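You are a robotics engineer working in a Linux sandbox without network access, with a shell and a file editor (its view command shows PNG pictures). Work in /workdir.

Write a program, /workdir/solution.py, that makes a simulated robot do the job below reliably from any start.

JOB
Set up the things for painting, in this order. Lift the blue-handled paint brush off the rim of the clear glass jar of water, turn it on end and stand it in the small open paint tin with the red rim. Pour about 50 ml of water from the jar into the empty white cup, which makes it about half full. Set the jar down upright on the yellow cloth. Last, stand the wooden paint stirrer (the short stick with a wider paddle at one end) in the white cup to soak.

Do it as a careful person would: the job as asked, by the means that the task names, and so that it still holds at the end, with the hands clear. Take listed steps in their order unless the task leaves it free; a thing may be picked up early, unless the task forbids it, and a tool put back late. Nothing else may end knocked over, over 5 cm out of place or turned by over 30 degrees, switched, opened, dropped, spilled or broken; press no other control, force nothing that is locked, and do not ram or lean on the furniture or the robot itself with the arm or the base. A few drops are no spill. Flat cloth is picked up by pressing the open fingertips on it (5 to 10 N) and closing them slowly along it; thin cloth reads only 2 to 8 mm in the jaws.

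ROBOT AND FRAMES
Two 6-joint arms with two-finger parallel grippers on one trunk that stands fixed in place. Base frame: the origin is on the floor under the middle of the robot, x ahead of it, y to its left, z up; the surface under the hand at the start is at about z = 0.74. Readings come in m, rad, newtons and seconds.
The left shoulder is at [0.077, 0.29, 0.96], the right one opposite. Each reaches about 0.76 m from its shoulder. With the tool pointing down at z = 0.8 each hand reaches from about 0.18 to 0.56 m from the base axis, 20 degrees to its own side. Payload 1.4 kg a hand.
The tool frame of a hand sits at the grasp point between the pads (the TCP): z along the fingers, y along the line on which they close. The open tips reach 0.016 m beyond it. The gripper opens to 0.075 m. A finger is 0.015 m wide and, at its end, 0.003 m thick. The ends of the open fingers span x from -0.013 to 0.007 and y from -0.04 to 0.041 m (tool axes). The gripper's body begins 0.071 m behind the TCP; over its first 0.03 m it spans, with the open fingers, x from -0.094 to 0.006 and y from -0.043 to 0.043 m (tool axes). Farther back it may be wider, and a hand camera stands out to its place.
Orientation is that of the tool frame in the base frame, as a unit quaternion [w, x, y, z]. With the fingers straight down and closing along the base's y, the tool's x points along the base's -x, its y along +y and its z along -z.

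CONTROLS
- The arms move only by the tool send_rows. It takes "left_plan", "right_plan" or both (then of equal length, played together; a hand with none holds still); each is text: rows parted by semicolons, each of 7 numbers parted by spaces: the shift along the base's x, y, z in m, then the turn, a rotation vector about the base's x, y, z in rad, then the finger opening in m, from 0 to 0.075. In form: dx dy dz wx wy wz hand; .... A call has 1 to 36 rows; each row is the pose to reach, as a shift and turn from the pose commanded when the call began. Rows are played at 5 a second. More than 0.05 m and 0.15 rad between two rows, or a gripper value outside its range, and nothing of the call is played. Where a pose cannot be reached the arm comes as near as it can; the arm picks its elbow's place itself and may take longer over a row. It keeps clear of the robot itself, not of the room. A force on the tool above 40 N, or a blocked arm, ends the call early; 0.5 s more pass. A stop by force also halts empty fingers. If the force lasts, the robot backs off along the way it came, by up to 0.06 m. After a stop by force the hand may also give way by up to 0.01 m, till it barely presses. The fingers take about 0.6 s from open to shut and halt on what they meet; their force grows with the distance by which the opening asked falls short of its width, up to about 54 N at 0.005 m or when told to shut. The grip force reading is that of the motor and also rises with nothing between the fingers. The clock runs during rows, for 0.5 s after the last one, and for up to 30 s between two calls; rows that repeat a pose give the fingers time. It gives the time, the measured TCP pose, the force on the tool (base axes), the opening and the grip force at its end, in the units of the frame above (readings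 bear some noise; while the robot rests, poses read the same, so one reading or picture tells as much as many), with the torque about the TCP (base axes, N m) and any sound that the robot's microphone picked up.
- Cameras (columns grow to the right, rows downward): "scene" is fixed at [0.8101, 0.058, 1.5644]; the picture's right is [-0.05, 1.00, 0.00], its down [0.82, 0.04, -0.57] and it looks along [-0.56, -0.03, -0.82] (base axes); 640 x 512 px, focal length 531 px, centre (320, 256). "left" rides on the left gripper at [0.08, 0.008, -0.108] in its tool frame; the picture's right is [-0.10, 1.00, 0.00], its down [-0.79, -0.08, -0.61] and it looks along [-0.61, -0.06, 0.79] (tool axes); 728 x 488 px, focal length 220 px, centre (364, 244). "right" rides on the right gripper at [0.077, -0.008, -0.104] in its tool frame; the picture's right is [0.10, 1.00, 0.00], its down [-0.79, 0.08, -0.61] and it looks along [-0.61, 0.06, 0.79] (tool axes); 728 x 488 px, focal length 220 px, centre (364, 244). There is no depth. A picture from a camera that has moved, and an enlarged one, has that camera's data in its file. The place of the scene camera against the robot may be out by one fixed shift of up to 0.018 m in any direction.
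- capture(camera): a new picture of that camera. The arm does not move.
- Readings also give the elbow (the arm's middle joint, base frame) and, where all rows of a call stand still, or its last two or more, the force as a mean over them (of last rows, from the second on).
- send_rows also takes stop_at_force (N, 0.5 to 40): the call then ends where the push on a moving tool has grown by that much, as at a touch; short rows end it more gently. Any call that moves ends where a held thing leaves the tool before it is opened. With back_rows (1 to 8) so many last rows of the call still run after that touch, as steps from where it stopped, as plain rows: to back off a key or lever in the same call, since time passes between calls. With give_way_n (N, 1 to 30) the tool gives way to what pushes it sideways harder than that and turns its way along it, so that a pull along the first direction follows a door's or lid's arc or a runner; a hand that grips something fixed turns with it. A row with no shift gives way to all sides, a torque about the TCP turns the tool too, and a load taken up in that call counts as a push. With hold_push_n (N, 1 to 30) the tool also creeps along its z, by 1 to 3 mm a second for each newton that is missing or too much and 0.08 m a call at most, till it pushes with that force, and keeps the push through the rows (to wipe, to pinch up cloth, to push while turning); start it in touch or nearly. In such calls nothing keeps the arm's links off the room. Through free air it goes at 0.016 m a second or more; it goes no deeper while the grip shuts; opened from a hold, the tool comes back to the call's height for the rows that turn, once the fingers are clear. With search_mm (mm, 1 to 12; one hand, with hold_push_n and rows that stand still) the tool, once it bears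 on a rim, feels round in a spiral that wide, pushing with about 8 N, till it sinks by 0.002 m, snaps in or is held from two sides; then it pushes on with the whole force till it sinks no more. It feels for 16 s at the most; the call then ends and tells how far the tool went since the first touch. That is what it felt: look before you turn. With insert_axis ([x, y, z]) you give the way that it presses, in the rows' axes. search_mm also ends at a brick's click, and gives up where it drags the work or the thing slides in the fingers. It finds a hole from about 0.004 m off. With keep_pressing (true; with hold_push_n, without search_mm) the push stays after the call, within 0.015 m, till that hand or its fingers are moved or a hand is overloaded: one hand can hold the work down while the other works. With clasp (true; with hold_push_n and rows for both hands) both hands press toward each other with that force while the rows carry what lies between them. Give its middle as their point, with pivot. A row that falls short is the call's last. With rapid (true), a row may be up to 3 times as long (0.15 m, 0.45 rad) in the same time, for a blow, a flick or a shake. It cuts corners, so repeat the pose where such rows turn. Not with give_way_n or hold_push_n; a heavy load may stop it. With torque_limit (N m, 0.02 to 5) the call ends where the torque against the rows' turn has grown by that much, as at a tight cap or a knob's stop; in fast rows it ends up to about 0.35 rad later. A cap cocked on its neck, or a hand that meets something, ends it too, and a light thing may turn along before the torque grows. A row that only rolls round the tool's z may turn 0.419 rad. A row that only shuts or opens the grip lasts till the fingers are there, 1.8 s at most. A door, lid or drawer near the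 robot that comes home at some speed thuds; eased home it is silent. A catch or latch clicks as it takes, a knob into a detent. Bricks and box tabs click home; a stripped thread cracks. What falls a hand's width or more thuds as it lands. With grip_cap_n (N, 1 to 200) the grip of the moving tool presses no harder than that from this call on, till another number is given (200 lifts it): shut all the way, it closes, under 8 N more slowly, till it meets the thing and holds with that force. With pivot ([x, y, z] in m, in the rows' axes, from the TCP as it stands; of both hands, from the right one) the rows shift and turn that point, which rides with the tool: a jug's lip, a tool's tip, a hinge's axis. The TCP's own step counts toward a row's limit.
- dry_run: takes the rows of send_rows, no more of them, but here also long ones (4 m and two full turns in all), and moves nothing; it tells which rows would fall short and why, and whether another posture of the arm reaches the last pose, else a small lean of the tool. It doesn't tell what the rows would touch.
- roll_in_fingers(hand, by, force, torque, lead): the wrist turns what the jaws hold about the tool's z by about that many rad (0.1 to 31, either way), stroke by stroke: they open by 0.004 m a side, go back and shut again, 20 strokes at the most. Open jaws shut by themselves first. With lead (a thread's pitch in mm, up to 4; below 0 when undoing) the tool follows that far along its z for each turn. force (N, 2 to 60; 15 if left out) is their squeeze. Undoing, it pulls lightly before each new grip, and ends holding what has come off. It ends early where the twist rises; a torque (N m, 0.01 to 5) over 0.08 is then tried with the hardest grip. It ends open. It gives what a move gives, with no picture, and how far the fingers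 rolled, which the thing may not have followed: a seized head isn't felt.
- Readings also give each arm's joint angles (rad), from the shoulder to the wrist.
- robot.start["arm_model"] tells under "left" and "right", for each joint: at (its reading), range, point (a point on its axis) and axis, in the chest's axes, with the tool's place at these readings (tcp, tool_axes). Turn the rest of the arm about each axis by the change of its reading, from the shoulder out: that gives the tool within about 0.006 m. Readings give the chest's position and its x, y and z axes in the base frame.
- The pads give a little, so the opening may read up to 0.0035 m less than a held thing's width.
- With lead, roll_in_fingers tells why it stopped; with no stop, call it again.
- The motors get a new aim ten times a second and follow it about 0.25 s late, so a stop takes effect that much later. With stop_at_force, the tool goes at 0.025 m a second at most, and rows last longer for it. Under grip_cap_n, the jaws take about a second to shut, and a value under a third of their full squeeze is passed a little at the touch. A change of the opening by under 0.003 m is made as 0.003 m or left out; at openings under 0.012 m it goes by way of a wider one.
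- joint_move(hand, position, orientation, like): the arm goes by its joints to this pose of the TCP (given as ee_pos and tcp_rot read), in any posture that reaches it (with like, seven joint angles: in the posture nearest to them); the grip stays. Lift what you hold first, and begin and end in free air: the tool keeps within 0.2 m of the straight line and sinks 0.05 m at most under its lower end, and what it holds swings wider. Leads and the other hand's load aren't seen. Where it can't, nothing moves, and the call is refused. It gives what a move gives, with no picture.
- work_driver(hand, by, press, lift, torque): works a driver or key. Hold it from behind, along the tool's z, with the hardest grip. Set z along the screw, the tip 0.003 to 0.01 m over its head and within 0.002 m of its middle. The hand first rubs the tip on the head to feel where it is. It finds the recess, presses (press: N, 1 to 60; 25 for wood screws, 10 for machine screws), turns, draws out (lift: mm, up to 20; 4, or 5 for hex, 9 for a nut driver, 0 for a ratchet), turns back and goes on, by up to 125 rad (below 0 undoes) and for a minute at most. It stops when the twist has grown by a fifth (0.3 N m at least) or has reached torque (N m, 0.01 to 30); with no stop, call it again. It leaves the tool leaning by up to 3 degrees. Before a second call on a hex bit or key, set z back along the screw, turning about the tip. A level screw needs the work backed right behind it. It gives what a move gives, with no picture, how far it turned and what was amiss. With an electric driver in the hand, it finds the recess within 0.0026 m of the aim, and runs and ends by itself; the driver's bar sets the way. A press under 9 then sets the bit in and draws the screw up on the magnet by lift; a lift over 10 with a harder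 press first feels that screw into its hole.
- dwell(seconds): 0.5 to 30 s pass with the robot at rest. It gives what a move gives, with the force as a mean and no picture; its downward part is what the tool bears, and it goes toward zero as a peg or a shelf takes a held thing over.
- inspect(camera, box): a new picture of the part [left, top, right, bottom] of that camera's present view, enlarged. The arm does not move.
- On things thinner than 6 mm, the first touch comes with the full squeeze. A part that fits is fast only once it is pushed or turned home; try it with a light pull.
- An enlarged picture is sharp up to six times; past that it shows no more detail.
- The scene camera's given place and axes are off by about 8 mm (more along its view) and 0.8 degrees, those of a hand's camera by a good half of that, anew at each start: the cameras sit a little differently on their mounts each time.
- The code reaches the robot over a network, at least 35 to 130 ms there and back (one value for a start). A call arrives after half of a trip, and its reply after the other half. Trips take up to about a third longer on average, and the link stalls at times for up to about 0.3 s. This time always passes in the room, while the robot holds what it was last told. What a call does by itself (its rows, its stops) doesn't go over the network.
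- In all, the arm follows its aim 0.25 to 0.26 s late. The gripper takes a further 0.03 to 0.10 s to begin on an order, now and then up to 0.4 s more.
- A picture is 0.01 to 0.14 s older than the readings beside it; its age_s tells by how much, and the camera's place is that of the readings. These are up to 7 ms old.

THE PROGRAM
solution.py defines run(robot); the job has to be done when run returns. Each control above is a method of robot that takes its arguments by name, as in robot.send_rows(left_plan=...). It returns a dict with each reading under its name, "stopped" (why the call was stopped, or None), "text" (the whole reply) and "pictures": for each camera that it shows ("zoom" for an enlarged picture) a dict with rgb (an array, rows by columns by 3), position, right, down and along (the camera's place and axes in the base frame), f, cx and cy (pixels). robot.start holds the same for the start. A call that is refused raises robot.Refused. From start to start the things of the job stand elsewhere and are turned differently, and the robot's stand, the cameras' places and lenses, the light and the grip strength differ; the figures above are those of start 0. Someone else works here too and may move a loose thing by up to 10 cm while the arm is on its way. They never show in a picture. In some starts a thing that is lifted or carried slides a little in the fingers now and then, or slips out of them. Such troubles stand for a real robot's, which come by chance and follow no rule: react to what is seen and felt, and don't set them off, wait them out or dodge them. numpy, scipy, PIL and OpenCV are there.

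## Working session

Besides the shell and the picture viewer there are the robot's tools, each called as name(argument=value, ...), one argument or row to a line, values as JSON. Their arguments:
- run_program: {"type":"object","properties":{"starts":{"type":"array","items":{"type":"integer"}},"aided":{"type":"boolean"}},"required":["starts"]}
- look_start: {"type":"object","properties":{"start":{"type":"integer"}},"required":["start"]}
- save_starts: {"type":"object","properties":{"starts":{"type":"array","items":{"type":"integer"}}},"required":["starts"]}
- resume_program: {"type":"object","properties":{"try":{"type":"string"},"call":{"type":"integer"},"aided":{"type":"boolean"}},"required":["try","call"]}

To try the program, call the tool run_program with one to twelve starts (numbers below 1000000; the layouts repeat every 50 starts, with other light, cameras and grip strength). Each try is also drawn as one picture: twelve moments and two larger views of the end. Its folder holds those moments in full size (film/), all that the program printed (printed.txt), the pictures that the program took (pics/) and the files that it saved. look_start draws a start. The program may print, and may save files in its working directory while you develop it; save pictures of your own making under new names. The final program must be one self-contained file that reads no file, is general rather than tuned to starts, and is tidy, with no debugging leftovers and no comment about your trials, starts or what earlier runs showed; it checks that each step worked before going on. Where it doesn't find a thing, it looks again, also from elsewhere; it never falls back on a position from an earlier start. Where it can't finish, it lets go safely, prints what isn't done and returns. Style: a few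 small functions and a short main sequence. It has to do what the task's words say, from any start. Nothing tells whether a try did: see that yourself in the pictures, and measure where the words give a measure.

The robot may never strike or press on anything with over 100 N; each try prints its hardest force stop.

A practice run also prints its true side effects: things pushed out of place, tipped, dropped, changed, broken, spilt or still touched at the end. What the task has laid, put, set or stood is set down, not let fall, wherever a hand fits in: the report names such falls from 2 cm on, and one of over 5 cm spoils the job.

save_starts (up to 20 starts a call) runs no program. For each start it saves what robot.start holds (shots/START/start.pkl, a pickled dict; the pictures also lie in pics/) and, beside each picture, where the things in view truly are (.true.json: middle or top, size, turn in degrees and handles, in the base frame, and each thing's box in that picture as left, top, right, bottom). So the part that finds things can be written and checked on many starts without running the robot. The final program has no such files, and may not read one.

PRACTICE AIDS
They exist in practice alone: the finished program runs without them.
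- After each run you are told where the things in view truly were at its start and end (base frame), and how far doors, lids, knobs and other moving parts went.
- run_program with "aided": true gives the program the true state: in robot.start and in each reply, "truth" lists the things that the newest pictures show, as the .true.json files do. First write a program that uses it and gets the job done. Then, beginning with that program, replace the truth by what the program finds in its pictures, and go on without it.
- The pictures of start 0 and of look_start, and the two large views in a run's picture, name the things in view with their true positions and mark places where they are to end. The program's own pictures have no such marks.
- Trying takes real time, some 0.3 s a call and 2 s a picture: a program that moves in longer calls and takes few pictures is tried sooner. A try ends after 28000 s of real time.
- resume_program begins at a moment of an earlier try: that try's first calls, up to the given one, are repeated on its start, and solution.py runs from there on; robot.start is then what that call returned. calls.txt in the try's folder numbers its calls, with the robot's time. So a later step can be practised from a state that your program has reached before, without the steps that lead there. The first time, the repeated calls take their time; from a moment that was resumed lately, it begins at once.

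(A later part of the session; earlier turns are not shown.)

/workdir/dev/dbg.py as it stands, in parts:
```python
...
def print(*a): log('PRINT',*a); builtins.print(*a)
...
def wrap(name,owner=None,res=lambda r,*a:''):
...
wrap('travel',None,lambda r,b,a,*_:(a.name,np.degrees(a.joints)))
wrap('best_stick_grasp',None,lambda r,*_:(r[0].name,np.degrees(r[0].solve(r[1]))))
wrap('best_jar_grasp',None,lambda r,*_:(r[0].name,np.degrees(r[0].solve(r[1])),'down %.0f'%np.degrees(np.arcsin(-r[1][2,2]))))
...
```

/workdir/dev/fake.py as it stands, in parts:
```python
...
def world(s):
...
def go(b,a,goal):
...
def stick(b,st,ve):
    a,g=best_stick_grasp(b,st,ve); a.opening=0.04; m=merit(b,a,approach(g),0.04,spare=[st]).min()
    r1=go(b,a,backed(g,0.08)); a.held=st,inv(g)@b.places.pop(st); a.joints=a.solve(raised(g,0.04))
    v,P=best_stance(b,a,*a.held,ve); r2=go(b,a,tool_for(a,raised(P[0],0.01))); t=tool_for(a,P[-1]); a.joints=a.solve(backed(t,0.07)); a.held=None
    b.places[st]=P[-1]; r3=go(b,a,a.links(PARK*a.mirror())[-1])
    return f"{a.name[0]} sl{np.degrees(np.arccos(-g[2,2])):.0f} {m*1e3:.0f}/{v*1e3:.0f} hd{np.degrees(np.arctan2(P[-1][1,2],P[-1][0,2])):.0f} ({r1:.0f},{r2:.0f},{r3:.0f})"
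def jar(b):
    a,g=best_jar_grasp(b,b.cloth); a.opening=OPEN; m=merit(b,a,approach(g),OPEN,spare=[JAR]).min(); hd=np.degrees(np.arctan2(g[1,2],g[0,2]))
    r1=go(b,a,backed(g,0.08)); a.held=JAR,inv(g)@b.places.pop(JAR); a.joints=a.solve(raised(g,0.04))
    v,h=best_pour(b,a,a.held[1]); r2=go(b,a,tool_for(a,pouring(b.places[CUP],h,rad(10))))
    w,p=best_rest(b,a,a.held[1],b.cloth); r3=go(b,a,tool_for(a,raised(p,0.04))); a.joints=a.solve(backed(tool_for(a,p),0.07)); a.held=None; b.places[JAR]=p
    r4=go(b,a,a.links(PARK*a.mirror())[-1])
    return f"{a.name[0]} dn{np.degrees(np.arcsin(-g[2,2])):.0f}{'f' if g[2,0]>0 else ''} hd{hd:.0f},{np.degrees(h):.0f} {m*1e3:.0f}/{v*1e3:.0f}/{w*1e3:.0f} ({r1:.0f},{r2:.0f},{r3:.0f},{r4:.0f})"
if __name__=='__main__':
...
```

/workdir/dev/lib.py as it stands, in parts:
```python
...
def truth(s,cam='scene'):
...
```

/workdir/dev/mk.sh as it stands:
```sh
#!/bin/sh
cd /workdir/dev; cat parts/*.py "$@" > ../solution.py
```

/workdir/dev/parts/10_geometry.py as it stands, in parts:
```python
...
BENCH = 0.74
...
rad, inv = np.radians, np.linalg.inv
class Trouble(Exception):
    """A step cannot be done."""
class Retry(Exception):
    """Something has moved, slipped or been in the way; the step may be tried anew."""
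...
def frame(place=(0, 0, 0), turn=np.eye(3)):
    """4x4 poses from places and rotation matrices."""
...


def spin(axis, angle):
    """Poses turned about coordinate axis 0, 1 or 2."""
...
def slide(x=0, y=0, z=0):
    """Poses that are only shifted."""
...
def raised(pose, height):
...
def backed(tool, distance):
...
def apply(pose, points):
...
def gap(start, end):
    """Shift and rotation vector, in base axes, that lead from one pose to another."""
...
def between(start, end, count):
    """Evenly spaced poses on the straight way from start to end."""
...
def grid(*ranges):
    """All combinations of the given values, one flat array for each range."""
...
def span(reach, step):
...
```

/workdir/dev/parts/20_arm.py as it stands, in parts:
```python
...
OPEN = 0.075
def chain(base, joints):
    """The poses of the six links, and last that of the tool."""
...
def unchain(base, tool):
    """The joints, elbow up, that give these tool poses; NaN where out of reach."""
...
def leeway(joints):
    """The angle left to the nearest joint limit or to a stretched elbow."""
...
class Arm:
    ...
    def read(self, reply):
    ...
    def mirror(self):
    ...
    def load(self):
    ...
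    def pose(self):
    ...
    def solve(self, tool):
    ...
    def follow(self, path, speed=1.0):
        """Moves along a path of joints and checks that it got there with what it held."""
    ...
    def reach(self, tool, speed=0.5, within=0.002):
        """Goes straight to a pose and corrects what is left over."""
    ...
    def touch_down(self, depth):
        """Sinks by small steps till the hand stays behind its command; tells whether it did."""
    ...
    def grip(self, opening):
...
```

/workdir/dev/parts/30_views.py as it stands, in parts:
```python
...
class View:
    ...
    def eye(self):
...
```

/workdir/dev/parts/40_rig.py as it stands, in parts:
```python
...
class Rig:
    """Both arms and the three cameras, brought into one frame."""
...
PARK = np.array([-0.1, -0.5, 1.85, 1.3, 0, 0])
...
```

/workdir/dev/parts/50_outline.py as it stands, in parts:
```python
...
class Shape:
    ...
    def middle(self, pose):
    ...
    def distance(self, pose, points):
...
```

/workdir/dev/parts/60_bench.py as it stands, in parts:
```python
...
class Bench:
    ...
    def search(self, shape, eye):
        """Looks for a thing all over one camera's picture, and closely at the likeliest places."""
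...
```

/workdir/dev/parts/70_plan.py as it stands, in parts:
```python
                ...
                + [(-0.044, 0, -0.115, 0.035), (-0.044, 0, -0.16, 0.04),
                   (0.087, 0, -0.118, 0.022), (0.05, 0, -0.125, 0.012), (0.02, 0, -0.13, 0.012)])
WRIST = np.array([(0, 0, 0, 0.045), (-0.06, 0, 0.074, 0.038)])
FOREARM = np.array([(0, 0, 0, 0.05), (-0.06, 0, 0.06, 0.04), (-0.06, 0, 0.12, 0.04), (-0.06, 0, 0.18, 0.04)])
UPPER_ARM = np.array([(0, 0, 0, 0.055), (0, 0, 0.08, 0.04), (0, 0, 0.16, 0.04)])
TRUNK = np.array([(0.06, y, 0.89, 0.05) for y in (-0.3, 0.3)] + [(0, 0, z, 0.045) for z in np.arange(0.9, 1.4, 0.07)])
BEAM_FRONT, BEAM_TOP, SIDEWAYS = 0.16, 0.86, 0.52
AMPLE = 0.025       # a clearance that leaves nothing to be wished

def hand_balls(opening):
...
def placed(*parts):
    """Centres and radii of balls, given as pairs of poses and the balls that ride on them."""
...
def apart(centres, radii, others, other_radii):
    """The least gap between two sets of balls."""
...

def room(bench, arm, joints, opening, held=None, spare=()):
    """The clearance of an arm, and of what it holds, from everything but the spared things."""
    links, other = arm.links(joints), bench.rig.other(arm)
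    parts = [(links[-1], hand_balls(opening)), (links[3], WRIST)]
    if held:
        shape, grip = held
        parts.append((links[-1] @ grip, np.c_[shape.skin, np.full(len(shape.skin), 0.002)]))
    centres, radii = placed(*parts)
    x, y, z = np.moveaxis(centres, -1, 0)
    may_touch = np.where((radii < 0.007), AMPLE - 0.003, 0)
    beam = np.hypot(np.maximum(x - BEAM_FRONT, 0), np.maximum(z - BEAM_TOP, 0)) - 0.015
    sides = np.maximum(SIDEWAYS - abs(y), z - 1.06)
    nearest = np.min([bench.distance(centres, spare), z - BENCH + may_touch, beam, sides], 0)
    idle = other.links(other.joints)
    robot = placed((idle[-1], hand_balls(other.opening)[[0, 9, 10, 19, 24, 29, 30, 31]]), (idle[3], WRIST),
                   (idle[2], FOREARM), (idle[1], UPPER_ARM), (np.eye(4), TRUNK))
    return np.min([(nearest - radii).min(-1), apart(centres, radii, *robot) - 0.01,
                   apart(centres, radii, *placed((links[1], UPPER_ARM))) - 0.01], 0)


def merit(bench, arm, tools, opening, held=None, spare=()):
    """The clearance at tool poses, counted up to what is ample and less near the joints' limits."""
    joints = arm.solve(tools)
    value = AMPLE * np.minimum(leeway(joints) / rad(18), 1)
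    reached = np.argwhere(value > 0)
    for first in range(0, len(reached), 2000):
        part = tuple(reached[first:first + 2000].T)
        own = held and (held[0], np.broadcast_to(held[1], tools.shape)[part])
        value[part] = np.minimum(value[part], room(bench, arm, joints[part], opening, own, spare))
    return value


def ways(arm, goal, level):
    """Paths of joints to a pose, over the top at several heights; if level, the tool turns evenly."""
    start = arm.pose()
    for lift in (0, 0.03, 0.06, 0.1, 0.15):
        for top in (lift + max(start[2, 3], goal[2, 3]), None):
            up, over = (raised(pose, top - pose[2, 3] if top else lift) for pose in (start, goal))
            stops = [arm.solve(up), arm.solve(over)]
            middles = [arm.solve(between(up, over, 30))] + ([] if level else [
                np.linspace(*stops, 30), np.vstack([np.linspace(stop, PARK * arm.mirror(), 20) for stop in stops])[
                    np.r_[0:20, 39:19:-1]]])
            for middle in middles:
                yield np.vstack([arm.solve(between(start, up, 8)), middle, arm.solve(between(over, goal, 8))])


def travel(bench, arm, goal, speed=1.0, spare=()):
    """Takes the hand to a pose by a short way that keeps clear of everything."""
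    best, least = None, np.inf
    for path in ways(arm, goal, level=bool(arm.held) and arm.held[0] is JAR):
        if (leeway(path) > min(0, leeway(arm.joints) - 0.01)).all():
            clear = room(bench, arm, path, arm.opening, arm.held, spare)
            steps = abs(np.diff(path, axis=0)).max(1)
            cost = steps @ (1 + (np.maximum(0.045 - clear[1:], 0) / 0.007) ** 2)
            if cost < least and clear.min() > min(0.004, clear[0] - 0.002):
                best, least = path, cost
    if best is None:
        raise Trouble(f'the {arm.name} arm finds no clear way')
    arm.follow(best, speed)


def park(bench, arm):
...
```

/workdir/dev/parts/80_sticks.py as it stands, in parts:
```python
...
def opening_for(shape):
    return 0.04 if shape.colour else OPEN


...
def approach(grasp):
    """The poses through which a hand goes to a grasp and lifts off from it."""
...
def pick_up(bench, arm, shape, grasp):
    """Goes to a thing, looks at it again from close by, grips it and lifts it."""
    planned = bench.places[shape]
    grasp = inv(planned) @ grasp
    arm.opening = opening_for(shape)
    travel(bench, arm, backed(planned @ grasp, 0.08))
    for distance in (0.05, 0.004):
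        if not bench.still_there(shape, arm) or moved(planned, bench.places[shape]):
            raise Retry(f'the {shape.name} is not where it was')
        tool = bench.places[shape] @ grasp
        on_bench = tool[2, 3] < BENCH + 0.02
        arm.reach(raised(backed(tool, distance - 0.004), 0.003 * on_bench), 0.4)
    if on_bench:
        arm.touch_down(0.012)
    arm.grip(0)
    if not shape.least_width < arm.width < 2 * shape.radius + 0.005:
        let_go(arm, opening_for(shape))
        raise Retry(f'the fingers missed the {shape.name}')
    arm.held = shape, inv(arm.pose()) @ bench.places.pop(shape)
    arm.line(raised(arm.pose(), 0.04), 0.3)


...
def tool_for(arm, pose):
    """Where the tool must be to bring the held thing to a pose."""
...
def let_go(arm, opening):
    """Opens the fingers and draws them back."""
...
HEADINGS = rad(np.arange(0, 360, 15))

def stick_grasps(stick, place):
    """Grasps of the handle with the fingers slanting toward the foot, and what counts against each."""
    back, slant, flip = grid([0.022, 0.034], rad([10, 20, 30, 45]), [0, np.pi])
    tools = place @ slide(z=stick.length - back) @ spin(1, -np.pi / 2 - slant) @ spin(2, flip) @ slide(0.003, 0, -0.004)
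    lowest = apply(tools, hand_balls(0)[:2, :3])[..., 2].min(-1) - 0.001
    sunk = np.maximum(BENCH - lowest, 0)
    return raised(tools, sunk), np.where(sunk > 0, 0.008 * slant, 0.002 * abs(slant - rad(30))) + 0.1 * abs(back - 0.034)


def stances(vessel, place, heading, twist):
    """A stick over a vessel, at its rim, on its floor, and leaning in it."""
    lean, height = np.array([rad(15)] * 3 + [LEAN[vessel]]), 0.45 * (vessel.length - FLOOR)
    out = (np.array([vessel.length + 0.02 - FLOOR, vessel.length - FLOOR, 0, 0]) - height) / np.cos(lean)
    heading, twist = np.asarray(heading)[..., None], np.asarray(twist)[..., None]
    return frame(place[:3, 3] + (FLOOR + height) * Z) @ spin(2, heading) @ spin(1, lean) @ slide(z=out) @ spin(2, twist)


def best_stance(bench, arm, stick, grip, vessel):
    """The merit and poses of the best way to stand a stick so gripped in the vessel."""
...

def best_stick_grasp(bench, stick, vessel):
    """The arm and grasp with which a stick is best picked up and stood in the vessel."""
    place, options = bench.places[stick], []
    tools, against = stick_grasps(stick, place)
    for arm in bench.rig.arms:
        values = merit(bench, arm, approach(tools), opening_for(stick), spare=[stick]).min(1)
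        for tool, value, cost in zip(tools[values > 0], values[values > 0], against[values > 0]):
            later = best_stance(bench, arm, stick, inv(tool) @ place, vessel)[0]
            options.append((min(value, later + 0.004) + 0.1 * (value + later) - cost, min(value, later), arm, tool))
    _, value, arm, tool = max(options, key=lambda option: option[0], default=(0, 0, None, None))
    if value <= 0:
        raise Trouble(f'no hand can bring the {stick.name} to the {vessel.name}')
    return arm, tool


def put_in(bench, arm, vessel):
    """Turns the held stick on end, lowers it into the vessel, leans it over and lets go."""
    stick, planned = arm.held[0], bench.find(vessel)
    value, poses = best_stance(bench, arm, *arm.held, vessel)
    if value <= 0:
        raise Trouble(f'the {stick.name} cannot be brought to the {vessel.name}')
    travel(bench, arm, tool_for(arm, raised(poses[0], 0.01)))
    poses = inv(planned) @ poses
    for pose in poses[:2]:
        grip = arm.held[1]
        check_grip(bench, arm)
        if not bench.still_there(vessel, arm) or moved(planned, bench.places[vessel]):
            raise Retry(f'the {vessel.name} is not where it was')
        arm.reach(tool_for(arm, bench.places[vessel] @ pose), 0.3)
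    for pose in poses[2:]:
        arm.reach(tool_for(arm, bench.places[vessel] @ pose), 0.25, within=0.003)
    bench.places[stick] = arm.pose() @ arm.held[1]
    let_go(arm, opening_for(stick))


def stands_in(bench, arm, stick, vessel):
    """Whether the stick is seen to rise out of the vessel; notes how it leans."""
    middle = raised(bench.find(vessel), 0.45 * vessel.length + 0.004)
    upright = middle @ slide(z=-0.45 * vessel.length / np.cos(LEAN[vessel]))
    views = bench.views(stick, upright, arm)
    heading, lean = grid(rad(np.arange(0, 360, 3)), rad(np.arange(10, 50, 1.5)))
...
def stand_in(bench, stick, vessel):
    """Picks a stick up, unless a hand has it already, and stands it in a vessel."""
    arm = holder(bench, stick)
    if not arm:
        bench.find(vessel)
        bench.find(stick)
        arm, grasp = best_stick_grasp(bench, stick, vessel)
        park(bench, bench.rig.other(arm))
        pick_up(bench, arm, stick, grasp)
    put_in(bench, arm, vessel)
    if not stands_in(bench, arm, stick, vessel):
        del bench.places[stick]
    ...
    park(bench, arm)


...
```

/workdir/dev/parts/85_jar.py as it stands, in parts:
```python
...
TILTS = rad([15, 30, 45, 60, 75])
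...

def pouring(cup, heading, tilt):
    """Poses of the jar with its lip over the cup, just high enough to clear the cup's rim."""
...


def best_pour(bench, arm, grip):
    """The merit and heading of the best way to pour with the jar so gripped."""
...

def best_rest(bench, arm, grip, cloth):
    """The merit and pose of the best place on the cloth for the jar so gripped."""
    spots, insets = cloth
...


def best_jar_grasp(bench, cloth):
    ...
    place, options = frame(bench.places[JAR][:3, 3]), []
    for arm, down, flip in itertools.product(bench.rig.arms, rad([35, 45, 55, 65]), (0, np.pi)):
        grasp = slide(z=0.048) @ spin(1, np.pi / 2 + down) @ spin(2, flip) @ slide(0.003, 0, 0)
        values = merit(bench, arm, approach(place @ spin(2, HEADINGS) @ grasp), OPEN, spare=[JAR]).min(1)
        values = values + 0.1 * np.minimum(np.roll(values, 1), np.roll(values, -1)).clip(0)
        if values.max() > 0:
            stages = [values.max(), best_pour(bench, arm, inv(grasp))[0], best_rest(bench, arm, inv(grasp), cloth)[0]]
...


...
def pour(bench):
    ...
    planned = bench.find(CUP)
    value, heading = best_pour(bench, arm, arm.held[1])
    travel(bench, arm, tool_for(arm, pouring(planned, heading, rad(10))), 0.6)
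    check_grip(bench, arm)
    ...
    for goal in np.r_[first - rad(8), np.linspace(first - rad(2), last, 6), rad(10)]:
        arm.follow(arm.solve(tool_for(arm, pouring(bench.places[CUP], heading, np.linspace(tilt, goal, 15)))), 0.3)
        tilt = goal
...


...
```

```bash
cd /workdir/dev; (OMP_NUM_THREADS=1 python fake.py 'range(0,20)' > a.txt &  OMP_NUM_THREADS=1 python fake.py 'range(20,40)' > b.txt; wait); cat a.txt b.txt; python - <<'E'
exec(open('/workdir/dev/lib.py').read())
for s in (29,37): print({n:t['centre'][:2] for n,t in truth(s).items()})
E
```

```text
0 l sl20 17/25 hd45 (49,27,48) | l dn55 hd0,225 25/20/25 (26,14,14,18) | l sl10 18/17 hd-120 (49,11,40) 3s
1 l sl20 17/25 hd75 (49,27,47) | l dn35 hd-90,240 20/24/20 (29,14,14,22) | r sl10 21/24 hd105 (49,27,49) 4s
2 l sl20 17/25 hd45 (49,27,48) | l dn45 hd-60,30 25/26/25 (27,14,14,19) | !! Trouble('no hand can bring the stirrer to the cup') 3s
3 l sl20 17/25 hd60 (49,27,48) | l dn35 hd-45,240 20/20/20 (29,14,14,22) | !! Trouble('no hand can bring the stirrer to the cup') 2s
4 l sl10 18/20 hd-75 (49,27,49) | r dn35 hd45,105 20/27/14 (29,14,14,22) | r sl10 21/24 hd-30 (46,27,49) 3s
5 l sl20 17/25 hd75 (49,27,46) | r dn45 hd105,315 20/26/23 (26,14,14,19) | r sl10 21/24 hd105 (49,27,49) 2s
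6 l sl20 17/25 hd75 (49,27,46) | r dn35 hd75,315 18/23/19 (19,14,14,22) | r sl10 21/24 hd105 (49,27,49) 3s
7 l sl20 17/25 hd60 (49,27,45) | r dn45 hd45,90 25/26/23 (27,14,14,19) | r sl10 21/24 hd-45 (48,27,49) 3s
8 l sl10 18/25 hd60 (49,27,49) | l dn55 hd-105,240 25/16/22 (26,14,14,18) | r sl10 21/22 hd-30 (49,27,45) 3s
9 l sl10 18/25 hd60 (49,27,49) | r dn35 hd45,330 20/27/14 (29,14,13,22) | r sl10 21/24 hd-30 (49,27,49) 3s
10 l sl20 17/25 hd75 (49,27,45) | r dn45 hd45,90 25/27/23 (27,14,14,19) | r sl10 14/16 hd-45 (49,27,49) 3s
11 l sl20 17/25 hd75 (49,27,48) | r dn35 hd45,330 20/27/20 (29,14,13,22) | r sl10 11/16 hd-30 (49,27,48) 3s
12 l sl20 17/25 hd60 (49,27,46) | l dn35 hd-45,240 20/19/20 (29,14,14,22) | r sl10 21/24 hd105 (49,27,49) 3s
13 l sl10 18/24 hd45 (49,27,40) | r dn35 hd0,315 20/22/11 (29,14,14,20) | r sl10 21/22 hd105 (49,27,49) 2s
14 l sl20 17/25 hd60 (49,27,42) | r dn35 hd45,90 20/27/17 (29,14,14,22) | r sl10 21/24 hd-45 (29,27,49) 2s
15 l sl10 18/25 hd60 (49,27,49) | !! Trouble('no hand can take the jar to the cup and the cloth') 2s
16 l sl10 18/25 hd45 (49,27,48) | l dn45 hd-30,45 20/21/25 (27,14,14,19) | r sl10 21/22 hd-30 (49,27,47) 3s
17 l sl20 17/25 hd45 (49,27,43) | r dn35 hd45,90 20/26/17 (29,14,14,22) | r sl10 21/24 hd-45 (49,27,49) 3s
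18 l sl20 17/25 hd60 (49,27,45) | r dn35 hd45,330 20/27/20 (29,14,13,22) | r sl10 21/24 hd-30 (49,27,49) 3s
19 l sl10 18/25 hd60 (49,27,49) | l dn45 hd-30,45 25/23/25 (27,14,14,19) | r sl10 16/22 hd-30 (39,27,46) 4s
20 l sl20 17/25 hd60 (49,27,42) | r dn55 hd90,315 25/26/23 (26,14,14,18) | r sl20 21/24 hd105 (49,-17,49) 3s
21 l sl20 17/25 hd75 (49,27,47) | r dn45 hd60,105 25/27/23 (27,14,14,19) | r sl10 21/22 hd105 (39,24,49) 3s
22 l sl20 17/25 hd60 (49,27,46) | r dn35 hd45,45 20/28/20 (29,14,13,22) | !! Trouble('no hand can bring the stirrer to the cup') 2s
23 l sl10 18/25 hd30 (49,27,49) | l dn45 hd-60,45 25/22/25 (27,14,14,19) | r sl10 21/22 hd-30 (49,27,47) 3s
24 l sl20 17/25 hd60 (49,27,44) | l dn55 hd-60,30 25/24/25 (26,14,14,18) | !! Trouble('no hand can bring the stirrer to the cup') 2s
25 l sl10 18/24 hd45 (49,27,49) | r dn35 hd30,105 20/26/13 (29,14,14,22) | r sl10 21/24 hd105 (49,27,49) 2s
26 l sl20 17/24 hd45 (49,27,41) | r dn35 hd0,315 20/26/17 (29,14,14,22) | r sl10 21/22 hd-45 (49,27,48) 2s
27 l sl10 18/25 hd45 (49,27,49) | l dn45 hd0,30 25/24/25 (27,14,14,19) | r sl10 21/24 hd105 (36,27,49) 3s
28 l sl20 17/25 hd45 (49,27,48) | r dn35 hd45,90 20/27/20 (29,14,13,22) | r sl10 6/16 hd-45 (49,27,48) 3s
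29 l sl20 17/24 hd-120 (49,27,48) | r dn35 hd30,300 20/16/3 (29,14,14,22) | !! Trouble('no hand can bring the stirrer to the cup') 2s
30 l sl10 18/25 hd60 (49,27,49) | r dn35 hd45,315 20/26/13 (29,14,14,22) | r sl10 6/16 hd-45 (49,27,49) 2s
31 l sl10 18/25 hd60 (49,27,49) | l dn55 hd-90,45 25/26/25 (26,14,14,18) | r sl10 21/24 hd120 (49,27,49) 2s
32 l sl20 17/25 hd75 (49,27,48) | r dn35 hd45,90 20/27/20 (29,14,13,22) | r sl10 21/24 hd-45 (49,27,49) 2s
33 l sl10 18/25 hd60 (49,27,49) | l dn55 hd0,45 25/19/25 (26,14,14,18) | r sl10 21/24 hd105 (31,27,49) 3s
34 l sl10 18/25 hd60 (49,27,49) | !! Trouble('no hand can take the jar to the cup and the cloth') 2s
35 l sl10 18/25 hd60 (49,27,49) | l dn35 hd-30,30 20/15/20 (29,14,14,22) | r sl10 21/24 hd105 (49,27,49) 2s
36 l sl20 17/25 hd75 (49,27,47) | r dn45 hd60,105 25/27/23 (27,14,14,19) | !! Trouble('no hand can bring the stirrer to the cup') 2s
37 l sl20 17/25 hd-120 (49,27,48) | !! Trouble('no hand can take the jar to the cup and the cloth') 1s
38 l sl20 17/25 hd60 (49,27,48) | r dn35 hd45,315 20/25/19 (29,14,14,22) | r sl10 21/22 hd105 (49,27,49) 3s
39 l sl20 17/25 hd60 (49,27,46) | l dn35 hd-45,240 20/25/20 (29,14,14,22) | r sl10 9/16 hd105 (49,27,49) 3s
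{'paint brush': [0.52, -0.016], 'paint pot': [0.37, 0.079], 'water jar': [0.52, -0.017], 'mixing cup': [0.525, -0.144], 'yellow duster': [0.648, 0.162], 'paint stirrer': [0.599, -0.276], 'spare floor panel': [0.385, 0.315]}
{'paint brush': [0.52, -0.016], 'paint pot': [0.361, 0.014], 'water jar': [0.52, -0.017], 'mixing cup': [0.593, -0.078], 'yellow duster': [0.648, 0.162], 'paint stirrer': [0.604, -0.239], 'stray screw': [0.262, 0.323], 'spare floor panel': [0.385, 0.315], 'loading ramp': [0.207, 0.458]}
```

```bash
cd /workdir/dev; cat > f2.py <<'E'
__name__='x'; exec(open('/workdir/dev/fake.py').read())
np.set_printoptions(precision=0)
for s in (2,3,22,36,29):
    b=world(s); stick(b,BRUSH,TIN); b.places.pop(JAR)
    if s%2: m=frame(STIRRER.middle(b.places[STIRRER])); b.places[STIRRER]=m@spin(2,np.pi)@inv(m)@b.places[STIRRER]
    p=b.places[STIRRER]; print(s,'foot',p[:3,3]*1e3,'axis',p[:3,2]*100)
    tools,ag=stick_grasps(STIRRER,p)
    for a in b.rig.arms[1:]:
      for k in (8,9,12,13):
        A=approach(tools[k]); J=a.solve(A); print('  ',a.name,k,np.degrees(J[2]),'lee',np.degrees(leeway(J)),'room',room(b,a,np.nan_to_num(J),0.04,spare=[STIRRER])*1e3,'later %.0f'%(best_stance(b,a,STIRRER,inv(tools[k])@p,CUP)[0]*1e3))
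for s in (15,37):
    b=world(s); stick(b,BRUSH,TIN); place=b.places[JAR]; print(s,{k.name:v[:2,3]*1e3 for k,v in b.places.items()})
    for arm, down, flip in itertools.product(b.rig.arms, rad([25,35,45]), (0, np.pi)):
        grasp = slide(z=0.048) @ spin(1, np.pi / 2 + down) @ spin(2, flip) @ slide(0.003, 0, 0)
        values = merit(b, arm, approach(place @ spin(2, HEADINGS) @ grasp), OPEN, spare=[JAR]).min(1)
        print('  ',arm.name,np.degrees(down).round(),flip>0,np.array([values.max(),best_pour(b, arm, inv(grasp))[0], best_rest(b, arm, inv(grasp), b.cloth)[0]])*1e3,end=';')
    print()
E
python f2.py
```

```text
2 foot [ 247. -220.  744.] axis [-47.  88.   0.]
   right 8 [ 45.  13. 148.  21.  10. 107.] lee [ 8.  9. 11. 11.] room [ -9. -18. -37. -17.] later 13
   right 9 [ 63.  23. 139.  23.   8. -55.] lee [43. 39. 36. 38.] room [-21. -33. -35. -32.] later 17
   right 12 [ 59.  22. 138.  36.  26. 125.] lee [-15. -11.  -7.  -7.] room [-21. -37. -37. -37.] later 17
   right 13 [ 71.  37. 126.  38.  21. -42.] lee [30. 40. 49. 42.] room [-35. -38. -49. -35.] later 17
3 foot [218. -69. 744.] axis [ 99. -14.   0.]
   right 8 [  43.   31.  119.   36.   -8. -129.] lee [-13. -12. -11. -11.] room [54. 50. 21. 45.] later 13
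   right 9 [ 34.  42. 102.  42.  -7.  41.] lee [30. 38. 46. 39.] room [49. 21. -8. 24.] later 17
   right 12 [  36.   42.  101.   59.  -20. -140.] lee [-26. -24. -22. -22.] room [34. 31. 21. 47.] later 17
   right 13 [ 29.  58.  82.  65. -18.  33.] lee [ 5. 14. 23. 18.] room [ 23.  -2. -19.  -2.] later 17
22 foot [ 242. -260.  744.] axis [66. 75.  0.]
   right 8 [ 23.  21. 136.  31.   4. 154.] lee [-38. -37. -36. -36.] room [39. 34. 21. 40.] later 13
   right 9 [ 29.  35. 117.  37.   3. -20.] lee [33. 42. 51. 43.] room [ 39.  12. -10.  17.] later 17
   right 12 [ 28.  35. 116.  57.  10. 161.] lee [-46. -45. -44. -44.] room [20. 15. 14. 33.] later 17
   right 13 [ 32.  52.  95.  62.   9. -15.] lee [ 9. 18. 26. 20.] room [ 18.  -6. -13.  -2.] later 17
36 foot [ 289. -166.  744.] axis [-93.  36.   0.]
   right 8 [ 46.  14. 147.  14.   9.  67.] lee [34. 30. 28. 31.] room [ -5. -10. -37.  -4.] later 13
   right 9 [ 67.  16. 151.  12.  10. -92.] lee [30. 27. 24. 26.] room [-21. -33. -47. -32.] later 17
   right 12 [ 61.  13. 151.  11.  30.  81.] lee [24. 27. 24. 27.] room [-21. -37. -37. -37.] later 17
   right 13 [ 81.  27. 148.  11.  30. -77.] lee [34. 29. 27. 28.] room [-35. -38. -50. -35.] later 17
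29 foot [ 586. -216.  744.] axis [ 21. -98.   0.]
   right 8 [nan nan nan nan nan nan] lee [-57. -57. -57. -57.] room [211. 211. 211. 211.] later 13
   right 9 [nan nan nan nan nan nan] lee [-57. -57. -57. -57.] room [211. 211. 211. 211.] later 17
   right 12 [nan nan nan nan nan nan] lee [-57. -57. -57. -57.] room [211. 211. 211. 211.] later 17
   right 13 [nan nan nan nan nan nan] lee [-57. -57. -57. -57.] room [211. 211. 211. 211.] later 17
15 {'cup': array([474., -23.]), 'tin': array([414., 218.]), 'jar': array([455., 120.]), 'stirrer': array([ 310., -169.]), 'brush': array([409., 210.])}
   left 25.0 False [ -6. -80.  -6.];   left 25.0 True [-2. 13. -1.];   left 35.0 False [ 20. -80.  20.];   left 35.0 True [ 2. -8.  2.];   left 45.0 False [ 25. -80.  25.];   left 45.0 True [ 19. -80.   8.];   right 25.0 False [-6. 15. -2.];   right 25.0 True [-13.  22. -65.];   right 35.0 False [ 20.  12. -80.];   right 35.0 True [  2.  16. -58.];   right 45.0 False [ 25.   1. -80.];   right 45.0 True [  3.  11. -73.];
37 {'cup': array([593., -78.]), 'tin': array([361.,  14.]), 'jar': array([520., -17.]), 'stirrer': array([ 593., -299.]), 'brush': array([366.,  22.])}
   left 25.0 False [ -6. -80.  -6.];   left 25.0 True [-13. -80.  -0.];   left 35.0 False [ 20. -80.  20.];   left 35.0 True [  2. -80.   2.];   left 45.0 False [ 25. -80.  25.];   left 45.0 True [ 13. -80.  13.];   right 25.0 False [ -6. -80.  -2.];   right 25.0 True [ -4. -80. -51.];   right 35.0 False [ 20. -80.   4.];   right 35.0 True [ -7. -80. -42.];   right 45.0 False [ 24. -80. -80.];   right 45.0 True [ -1. -80. -54.];
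```

```bash
cd /workdir/dev; cat > e_dry.py <<'E'
import pickle
def tool(az,down,roll=0): return spin(2,rad(az))@spin(1,rad(90+down))@spin(2,rad(roll))
def run(robot):
    rig=Rig(robot); a=rig.arms[1]; out=[]
    for b in rig.arms: b.follow([PARK*b.mirror()])
    rng=np.random.default_rng(1); n=0
    while n<60:
        az,down,roll=rng.uniform(-10,90),rng.uniform(60,115),rng.uniform(-115,115); y=rng.uniform(-0.3,0); z=rng.choice([0.745,0.745,0.8,0.88])
        a.opening=rng.choice([0.02,0.075])
        xs=np.r_[0.36,np.linspace(0.33,0.1,24)]
        P=slide(xs,y,z)@tool(az,down,roll); J=unchain(a.stated_base,P)
        ok=leeway(J)>0.03
        if not ok[:12].all(): continue
        k=len(ok) if ok.all() else ok.argmin(); P=P[:k]; J=J[:k]; n+=1
        lead=chain(a.stated_base,np.linspace(a.joints,J[0],9)[1:-1])[-1]
        steps=np.hstack(gap(chain(a.stated_base,a.joints)[-1],np.vstack([lead,P])))
        r=robot.dry_run(right_plan=';'.join(' '.join(f'{v:.5f}' for v in (*s,a.opening)) for s in steps))
        out.append(dict(J=J,P=P,opening=a.opening,r={k:v for k,v in r.items() if k!='pictures'}))
    print(out[0]['r']['text'][:600]); print(out[1]['r']['text'][:600]); print(list(out[0]['r']))
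    pickle.dump(out,open('dry.pkl','wb'))
E
./mk.sh e_dry.py
```

```text
(no output)
```

run_program(
  starts=[0],
  aided=true,
)

```text
start 0: the program ran to its end; ended at 9 s after 62 calls; force stops 0; side effects: none; picture: runs/008_start0/film.png
truly, at the start (base frame, m): paint brush middle [0.406, 0.071, 0.83], turned -90.0 degrees; paint pot middle [0.415, 0.186, 0.763], turned 24.0 degrees; water jar middle [0.405, 0.07, 0.782], turned -90.0 degrees; mixing cup middle [0.372, -0.047, 0.77], turned 180.0 degrees; yellow duster middle [0.623, 0.106, 0.74], its own corners [[0.523, 0.21, 0.741], [0.517, 0.012, 0.741], [0.716, 0.006, 0.742], [0.722, 0.203, 0.741]], 100% lying open; paint stirrer middle [0.242, -0.168, 0.744], turned -148.0 degrees; model skip middle [0.53, -0.045, 0.763], turned 0.0 degrees; spare wheel middle [0.52, -0.295, 0.751], turned -90.0 degrees; model timber middle [0.585, -0.188, 0.747], turned -85.0 degrees; model timber middle [0.61, -0.125, 0.747], turned -104.0 degrees; model timber middle [0.6, -0.21, 0.747], turned -86.0 degrees
truly, at the end (base frame, m): paint brush middle [0.406, 0.071, 0.83], turned -90.0 degrees; paint pot middle [0.415, 0.186, 0.763], turned 24.0 degrees; water jar middle [0.405, 0.07, 0.782], turned -90.0 degrees; mixing cup middle [0.372, -0.047, 0.77], turned 180.0 degrees; yellow duster middle [0.623, 0.106, 0.74], its own corners [[0.523, 0.21, 0.741], [0.517, 0.012, 0.741], [0.716, 0.006, 0.742], [0.722, 0.203, 0.741]], 100% lying open; paint stirrer middle [0.242, -0.168, 0.744], turned -148.0 degrees; near cab door middle [0.225, -0.595, 0.899], turned to 0.0 degrees (shut 0.0, open 80.0); far cab door middle [0.399, -0.595, 0.899], turned to 0.0 degrees (shut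 0.0, open 80.0); model truck middle [0.312, -0.807, 0.885], turned -90.0 degrees; spare wheel middle [0.52, -0.295, 0.751], turned -90.0 degrees; green battery middle [0.53, -0.4, 0.75], turned -86.0 degrees
truly, parts that move: near cab door turns from 0 (shut) to 80 (open) degrees: 0 at the start, 0 to 0 on the way, 0 at the end; far cab door turns from 0 (shut) to 80 (open) degrees: 0 at the start, 0 to 0 on the way, 0 at the end
right hand would fall short: row 18, 19, 20, 21, 22, 23, 24, 25, 26, 27, 28, 29, 30, 31, 32 (row 18: the arm would meet the robot's body; short by 0.009 m and 0.0 rad; no clear posture reaches the last pose from here)
right hand would fall short: row 22, 23, 24, 25, 26, 27, 28, 29, 30, 31, 32 (row 22: the arm would meet the robot's body; short by 0.005 m and 0.0 rad; no clear posture reaches the last pose from here)
['stopped', 'text', 'right hand would fall short', 'truth']
```

```bash
cd /workdir/dev; cat > f3.py <<'E'
exec(open('/workdir/dev/lib.py').read())
import re
D=pickle.load(open('../runs/008_start0/dry.pkl','rb')); base=frame((0.06,-0.3,0.96)); rows=[]
for d in D:
    t=d['r']['text']; m=re.search(r'\(row (\d+): ([^;]*); short by ([\d.]+) m',t)
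    if m: k=int(m[1])-8; P=slide(float(m[3]))@d['P'][max(k,0)]; why=m[2][-12:]
    else: k=len(d['P'])-1; P=d['P'][k]; why='free'
    L=chain(base,unchain(base,P)); c,r=placed((L[-1],hand_balls(d['opening'])),(L[3],WRIST))
    g=np.hypot(np.maximum(c[:,0]-0.16,0),np.maximum(abs(c[:,2]-0.83)-0.03,0))-r
    o=apart(c,r,*placed((L[1],UPPER_ARM),(np.eye(4),TRUNK)))
    rows.append((why,k,round(g.min()*1e3),int(g.argmin()),round(o*1e3)))
for w in set(r[0] for r in rows): print(w,sorted([r[2:] for r in rows if r[0]==w and r[1]>=0]),'neg k:',sum(r[0]==w and r[1]<0 for r in rows))
E
python f3.py
```

```text
robot's body [(-9, 31, 76), (-9, 31, 112), (-9, 31, 115), (-8, 30, 85), (-8, 31, 76), (-7, 31, 54), (-7, 31, 102), (-6, 31, 139), (-5, 31, 119), (-4, 31, 34), (-4, 31, 62), (-2, 31, 131), (-1, 31, 32), (-1, 31, 88), (-1, 31, 110), (-1, 31, 132), (0, 1, 4), (0, 31, 112), (1, 0, 35), (1, 10, -9), (1, 31, 49), (1, 31, 89), (1, 31, 132), (2, 10, 22), (2, 22, 75), (4, 0, 9), (4, 12, 1), (4, 22, 16), (4, 28, 27), (5, 0, 86), (5, 31, 74), (6, 6, 59), (6, 19, 142), (7, 6, 4), (7, 16, 66), (7, 16, 147), (7, 26, 32), (8, 22, 126), (8, 22, 128), (8, 22, 142), (8, 28, 38), (8, 31, 66), (8, 31, 90), (9, 19, 82), (9, 28, 55), (10, 22, 140), (10, 22, 140), (10, 28, 87), (11, 6, 69), (11, 22, 82), (11, 22, 141), (13, 16, 125), (13, 22, 142), (17, 11, 49), (17, 22, 150), (17, 28, -1), (31, 28, 111), (65, 2, -6)] neg k: 0
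free [(2, 10, -12), (3, 1, -27)] neg k: 0
```

```bash
cd /workdir/dev; python - <<'E'
p='parts/70_plan.py'; s=open(p).read()
s=s.replace("(0.087, 0, -0.118, 0.022)","(0.087, 0, -0.118, 0.019)")
s=s.replace("BEAM_FRONT, BEAM_TOP, SIDEWAYS = 0.16, 0.86, 0.52\n","SIDEWAYS = 0.52     # tall things may stand farther out than this\n")
a=s.index("def room("); b=s.index("def merit(")
s=s[:a]+'''def from_beam(points):
    """From points to the beam that carries the arms."""
    return np.hypot(np.maximum(points[..., 0] - 0.16, 0), np.maximum(abs(points[..., 2] - 0.83) - 0.03, 0))


def room(bench, arm, joints, opening, held=None, spare=()):
    """The clearance of an arm, and of what it holds, from everything but the spared things."""
    links, stated, other = arm.links(joints), chain(arm.stated_base, joints), bench.rig.other(arm)
    parts = [(links[-1], hand_balls(opening)), (links[3], WRIST)]
    if held:
        parts.append((links[-1] @ held[1], np.c_[held[0].skin, np.full(len(held[0].skin), 0.002)]))
    centres, radii = placed(*parts)
    may_touch = np.where(radii < 0.007, AMPLE - 0.003, 0)
    nearest = np.min([bench.distance(centres, spare), centres[..., 2] - BENCH + may_touch, from_beam(centres),
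                      np.maximum(SIDEWAYS - abs(centres[..., 1]), centres[..., 2] - 1.06)], 0) - radii
    read, read_radii = placed((stated[-1], hand_balls(opening)), (stated[3], WRIST))
    allowed = 2 * (from_beam(read) - read_radii - 0.01)      # the robot's own guard goes by its readings
    idle = other.links(other.joints)
    robot = placed((idle[-1], hand_balls(other.opening)[[0, 9, 10, 19, 24, 29, 30, 31]]), (idle[3], WRIST),
                   (idle[2], FOREARM), (idle[1], UPPER_ARM), (np.eye(4), TRUNK))
    return np.min([nearest.min(-1), allowed.min(-1), apart(centres, radii, *robot) - 0.01,
                   apart(centres, radii, *placed((links[1], UPPER_ARM)))], 0)


'''+s[b:]
a=s.index("def ways("); b=s.index("def travel(")
s=s[:a]+'''def ways(arm, goal, level):
    """Paths of joints to a pose, over the top at several heights; if level, the tool turns evenly."""
    start, home = arm.pose(), PARK * arm.mirror()
    climb = goal[2, 3] - start[2, 3]
    for lift, out, even in itertools.product((0, 0.03, 0.06, 0.1, 0.15), (0, 0.05), (0, 1)):
        up = slide(out, 0, lift + even * max(climb, 0)) @ start
        over = raised(goal, lift + even * max(-climb, 0))
        rise, sink = arm.solve(between(start, up, 8)), arm.solve(between(over, goal, 8))
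        yield np.vstack([rise, arm.solve(between(up, over, 30)), sink])
        if not level:
            yield np.vstack([rise, np.linspace(rise[-1], sink[0], 30), sink])
            yield np.vstack([rise, np.linspace(rise[-1], home, 20), np.linspace(home, sink[0], 20), sink])


'''+s[b:]
s=s.replace("clear.min() > min(0.004, clear[0] - 0.002)","clear.min() > min(0.006, clear[0], clear[-1]) - 0.002")
open(p,'w').write(s)

p='parts/80_sticks.py'; s=open(p).read()
a=s.index("def stick_grasps("); b=s.index("def stances(")
s=s[:a]+'''def stick_grasps(stick, place, backs, slants):
    """Grasps this far from the handle's end, slanting toward the foot, and what counts against each."""
    back, slant, roll, flip = grid(backs, rad(slants), rad([-20, -10, 0, 10, 20]), [0, np.pi])
    tools = (place @ slide(z=stick.length - back) @ spin(2, roll) @ spin(1, -np.pi / 2 - slant)
             @ spin(2, flip) @ slide(0.003, 0, -0.004))
    sunk = np.maximum(BENCH + 0.001 - apply(tools, hand_balls(0.008)[[0, 1, 10, 11], :3])[..., 2].min(-1), 0)
    against = np.where(sunk > 0, 0.008 * abs(slant) + 0.06 * roll ** 2, 0.004 * abs(slant - rad(30)) + 0.01 * abs(roll))
    return raised(tools, sunk), against + 0.1 * abs(back - 0.034)


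def rated_grasps(bench, stick, place, backs, slants):
    """Merit, cost, arm and tool pose of each grasp of a stick that is in reach, best first."""
    tools, against = stick_grasps(stick, place, backs, slants)
    options = []
    for arm in bench.rig.arms:
        values = merit(bench, arm, approach(tools), opening_for(stick), spare=[stick]).min(1)
        options += [(value, cost, arm, tool) for value, cost, tool in zip(values, against, tools) if value > 0]
    return sorted(options, key=lambda option: option[1] - option[0])


'''+s[b:]
a=s.index("def best_stick_grasp("); b=s.index("def put_in(")
s=s[:a]+'''def best_stick_grasp(bench, stick, vessel):
    """The merit, arm and grasp with which a stick is best picked up and stood in the vessel."""
    place, best = bench.places[stick], (-1, 0, None, None)
    for value, cost, arm, tool in rated_grasps(bench, stick, place, [0.014, 0.024, 0.034, 0.046], [-10, 0, 10, 20, 30, 40]):
        if value - cost > best[0]:
            value = min(value, best_stance(bench, arm, stick, inv(tool) @ place, vessel)[0] + 0.003)
            best = max(best, (value - cost, value, arm, tool), key=lambda option: option[0])
    return best[1:]


def best_shift(bench, stick):
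    """An arm, a grasp and a handier resting place for a stick that cannot be taken as it lies."""
    place = bench.places[stick]
    middle = frame(stick.middle(place))
    dx, dy, turn = grid(span(0.12, 0.04), span(0.12, 0.04), rad(span(90, 30)))
    rests = slide(dx, dy) @ middle @ spin(2, turn) @ inv(middle) @ place
    skins = apply(rests, stick.skin)
    free = (bench.distance(skins, [stick]).min(1) > 0.03) & (skins[..., 0].min(1) > 0.25)
    rests, ways_off = rests[free], np.hypot(dx, dy)[free]
    usual = rests[:, None] @ inv(place) @ stick_grasps(stick, place, [0.034], [15])[0][4:6]
    handy = np.max([merit(bench, arm, approach(usual), opening_for(stick), spare=[stick]).min(2).max(1)
                    for arm in bench.rig.arms], 0)
    best = (0, None, None, None)
    for value, cost, arm, tool in rated_grasps(bench, stick, place, np.arange(0.01, stick.length, 0.02), span(30, 15))[:12]:
        values = np.minimum(handy, merit(bench, arm, approach(rests @ inv(place) @ tool), opening_for(stick), spare=[stick]).min(1))
        values = np.minimum(values, value + 0.005) - 0.02 * ways_off
        if len(values) and values.max() > best[0]:
            best = values.max(), arm, tool, rests[values.argmax()]
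    if not best[1]:
        raise Trouble(f'no hand can get at the {stick.name}')
    return best[1:]


def shift(bench, stick):
    """Lays a stick down where it can be taken by its handle."""
    arm, grasp, rest = best_shift(bench, stick)
    park(bench, bench.rig.other(arm))
    pick_up(bench, arm, stick, grasp)
    travel(bench, arm, tool_for(arm, raised(rest, 0.04)), 0.6)
    arm.reach(tool_for(arm, raised(rest, 0.004)), 0.3)
    arm.touch_down(0.012)
    bench.places[stick] = rest
    let_go(arm, opening_for(stick))


'''+s[b:]
s=s.replace('''        arm, grasp = best_stick_grasp(bench, stick, vessel)
''','''        value, arm, grasp = best_stick_grasp(bench, stick, vessel)
        if value < 0.008:
            shift(bench, stick)
            raise Retry(f'the {stick.name} had to be laid where it is easier to take')
''')
s=s.replace("    return 0.04 if shape.colour else OPEN","    return 0.034 if shape.colour else OPEN")
s=s.replace('''    if on_bench:
        arm.touch_down(0.012)
''','''    if on_bench:
        arm.grip(0.02)
        arm.touch_down(0.012)
''')
open(p,'w').write(s)

p='parts/85_jar.py'; s=open(p).read()
a=s.index("def pouring("); b=s.index("def best_rest(")
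s=s[:a]+'''def pouring(cup, way, tilt):
    """Poses of the jar with its lip over the cup, just high enough to clear the cup's rim.

    The way is the heading of the pour, and how far the jar is turned about itself from it.
    """
    height = np.minimum((0.011 + 0.018 * np.cos(tilt)) / np.sin(np.maximum(tilt, 0.01)), JAR.length + 0.015)
    return (frame(cup[:3, 3]) @ spin(2, way[0]) @ slide(-0.009, 0, CUP.length + height)
            @ spin(1, tilt) @ slide(-0.028, 0, -JAR.length) @ spin(2, way[1]))


def best_pour(bench, arm, grip):
    """The merit of the best way to pour with the jar so gripped, and that way."""
    way = np.array(grid(HEADINGS, rad(span(90, 30))))
    tools = pouring(bench.places[CUP], way[..., None], TILTS) @ inv(grip)
    values = np.minimum(merit(bench, arm, tools, 2 * JAR.radius, spare=[JAR]),
                        merit(bench, arm, tools, 2 * JAR.radius, (JAR, grip), spare=[JAR, CUP])).min(1)
    values = central(values.reshape(len(HEADINGS), -1)).ravel() - 0.003 * abs(way[1])
    return values.max(), way[:, values.argmax()]


def central(values):
    """Merits by heading, with a slight gain for having good neighbours."""
    return values + 0.1 * (values > 0) * np.minimum(np.roll(values, 1, 0), np.roll(values, -1, 0)).clip(0)


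'''+s[b:]
s=s.replace("""        values = merit(bench, arm, approach(place @ spin(2, HEADINGS) @ grasp), OPEN, spare=[JAR]).min(1)
        values = values + 0.1 * np.minimum(np.roll(values, 1), np.roll(values, -1)).clip(0)
""","""        values = central(merit(bench, arm, approach(place @ spin(2, HEADINGS) @ grasp), OPEN, spare=[JAR]).min(1))
""").replace("rad([35, 45, 55, 65])","rad([31, 37, 45, 55])").replace("value, heading = best_pour","value, way = best_pour").replace("planned, heading, rad","planned, way, rad").replace("[CUP], heading, np","[CUP], way, np")
open(p,'w').write(s)

p='fake.py'; s=open(p).read()
s=s.replace("    a,g=best_stick_grasp(b,st,ve); a.opening=0.04; m=merit(b,a,approach(g),0.04,spare=[st]).min()","""    pre=''; val,a,g=best_stick_grasp(b,st,ve)
    if val<0.008:
        a,g,rest=best_shift(b,st); a.opening=0.034; pre='SHIFT(%.0f)%s %.0f '%(val*1e3,a.name[0],merit(b,a,approach(g),0.034,spare=[st]).min()*1e3); go(b,a,backed(g,0.08)); a.held=st,inv(g)@b.places.pop(st); a.joints=a.solve(raised(g,0.04))
        pre+='(%.0f) '%go(b,a,tool_for(a,raised(rest,0.04))); a.held=None; b.places[st]=rest; go(b,a,a.links(PARK*a.mirror())[-1]); val,a,g=best_stick_grasp(b,st,ve)
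    a.opening=0.034; m=merit(b,a,approach(g),0.034,spare=[st]).min()""").replace('return f"{a.name[0]} sl{','return pre+f"{a.name[0]} r{np.degrees(np.arcsin(g[2,1])):.0f} sl{').replace("{np.degrees(h):.0f}","{np.degrees(h[0]):.0f},{np.degrees(h[1]):.0f}")
s=s.replace("""        if s%2: m=frame(STIRRER.middle(b.places[STIRRER])); b.places[STIRRER]=m@spin(2,np.pi)@inv(m)@b.places[STIRRER]
        out.append(stick(b,STIRRER,CUP))""","""        p=b.places[STIRRER]; out.append(stick(b,STIRRER,CUP))
        m=frame(STIRRER.middle(p)); b.places[STIRRER]=m@spin(2,np.pi)@inv(m)@p; out.append(stick(b,STIRRER,CUP))""")
s=s.replace(" hd{np.degrees(np.arctan2(P[-1][1,2],P[-1][0,2])):.0f} ({r1:.0f},{r2:.0f},{r3:.0f})"," ({min(r1,r2,r3):.0f})").replace("({r1:.0f},{r2:.0f},{r3:.0f},{r4:.0f})","({min(r1,r2,r3,r4):.0f})")
open(p,'w').write(s)
p='dbg.py'; s=open(p).read()
s=s.replace("wrap('best_stick_grasp',None,lambda r,*_:(r[0].name,np.degrees(r[0].solve(r[1]))))","wrap('best_stick_grasp',None,lambda r,*_:r[1] and (round(r[0],3),r[1].name,np.degrees(r[1].solve(r[2]))))")
open(p,'w').write(s)
E
(OMP_NUM_THREADS=1 python fake.py '[0,2,3,8,13,15,20,22]' > a.txt &  OMP_NUM_THREADS=1 python fake.py '[24,28,29,30,34,36,37,39]' > b.txt; wait); cat a.txt b.txt
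```

```text
0 l r0 sl20 23/22 (27) | l dn37 hd-45,30,0 25/24/25 (14) | r r-0 sl0 21/24 (27) | SHIFT(6)r 17 (30) r r-0 sl0 21/24 (27) 6s
2 l r0 sl20 23/24 (27) | l dn45 hd-60,30,0 25/26/25 (14) | l r-20 sl20 14/12 (16) | r r-0 sl0 21/24 (27) 5s
3 l r0 sl20 23/25 (27) | r dn37 hd-15,330,0 21/27/22 (14) | SHIFT(4)r 18 (39) l r-0 sl0 21/25 (27) | l r10 sl14 19/16 (27) 5s
8 l r0 sl10 24/25 (27) | l dn55 hd-105,240,0 25/16/22 (14) | r r0 sl10 21/19 (27) | r r-0 sl0 21/24 (27) 4s
13 l r0 sl20 23/24 (27) | l dn37 hd-90,255,30 25/11/25 (14) | r r-0 sl0 21/24 (27) | r r0 sl10 21/20 (27) 4s
15 l r0 sl10 24/25 (27) | l dn37 hd15,30,-30 25/11/25 (14) | r r-0 sl0 21/16 (27) | r r0 sl10 21/19 (27) 5s
20 l r0 sl20 23/25 (27) | r dn45 hd90,330,0 24/26/25 (14) | r r0 sl10 21/24 (9) | SHIFT(-9)r 21 (9) r r-0 sl0 21/24 (25) 6s
22 l r0 sl20 23/25 (27) | r dn37 hd45,75,0 25/28/23 (13) | r r-20 sl20 15/15 (27) | r r10 sl10 19/17 (27) 4s
24 l r0 sl20 23/25 (27) | r dn37 hd45,0,0 25/28/25 (13) | SHIFT(4)r 17 (24) r r-0 sl0 21/24 (27) | r r10 sl10 19/15 (24) 5s
28 l r0 sl20 23/25 (27) | r dn37 hd45,90,0 25/27/23 (13) | r r-0 sl0 17/16 (27) | r r0 sl10 21/20 (27) 5s
29 l r0 sl20 23/24 (27) | r dn31 hd30,300,0 13/17/8 (14) | r r10 sl14 19/18 (27) | r r10 sl10 19/16 (27) 3s
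30 l r0 sl20 23/25 (27) | r dn37 hd0,105,0 25/25/8 (14) | r r-0 sl0 18/17 (27) | r r0 sl0 18/12 (27) 3s
34 l r0 sl10 24/25 (27) | l dn37 hd0,45,-30 25/11/25 (14) | r r0 sl10 21/20 (27) | l r0 sl20 21/13 (27) 5s
36 l r0 sl20 23/25 (27) | r dn37 hd45,90,0 25/28/25 (13) | SHIFT(-1)r 17 (17) r r-0 sl0 21/23 (27) | r r0 sl10 18/15 (17) 6s
37 l r0 sl20 23/25 (27) | r dn31 hd45,90,-30 13/9/8 (14) | r r-10 sl14 12/16 (27) | r r10 sl10 19/16 (27) 4s
39 l r0 sl20 23/25 (27) | l dn37 hd-105,240,0 25/23/25 (14) | r r0 sl10 21/19 (27) | r r-0 sl0 21/16 (27) 6s
```

```bash
cd /workdir/dev; ./mk.sh dbg.py; python -c "import ast;ast.parse(open('../solution.py').read())"
```

```text
(no output)
```

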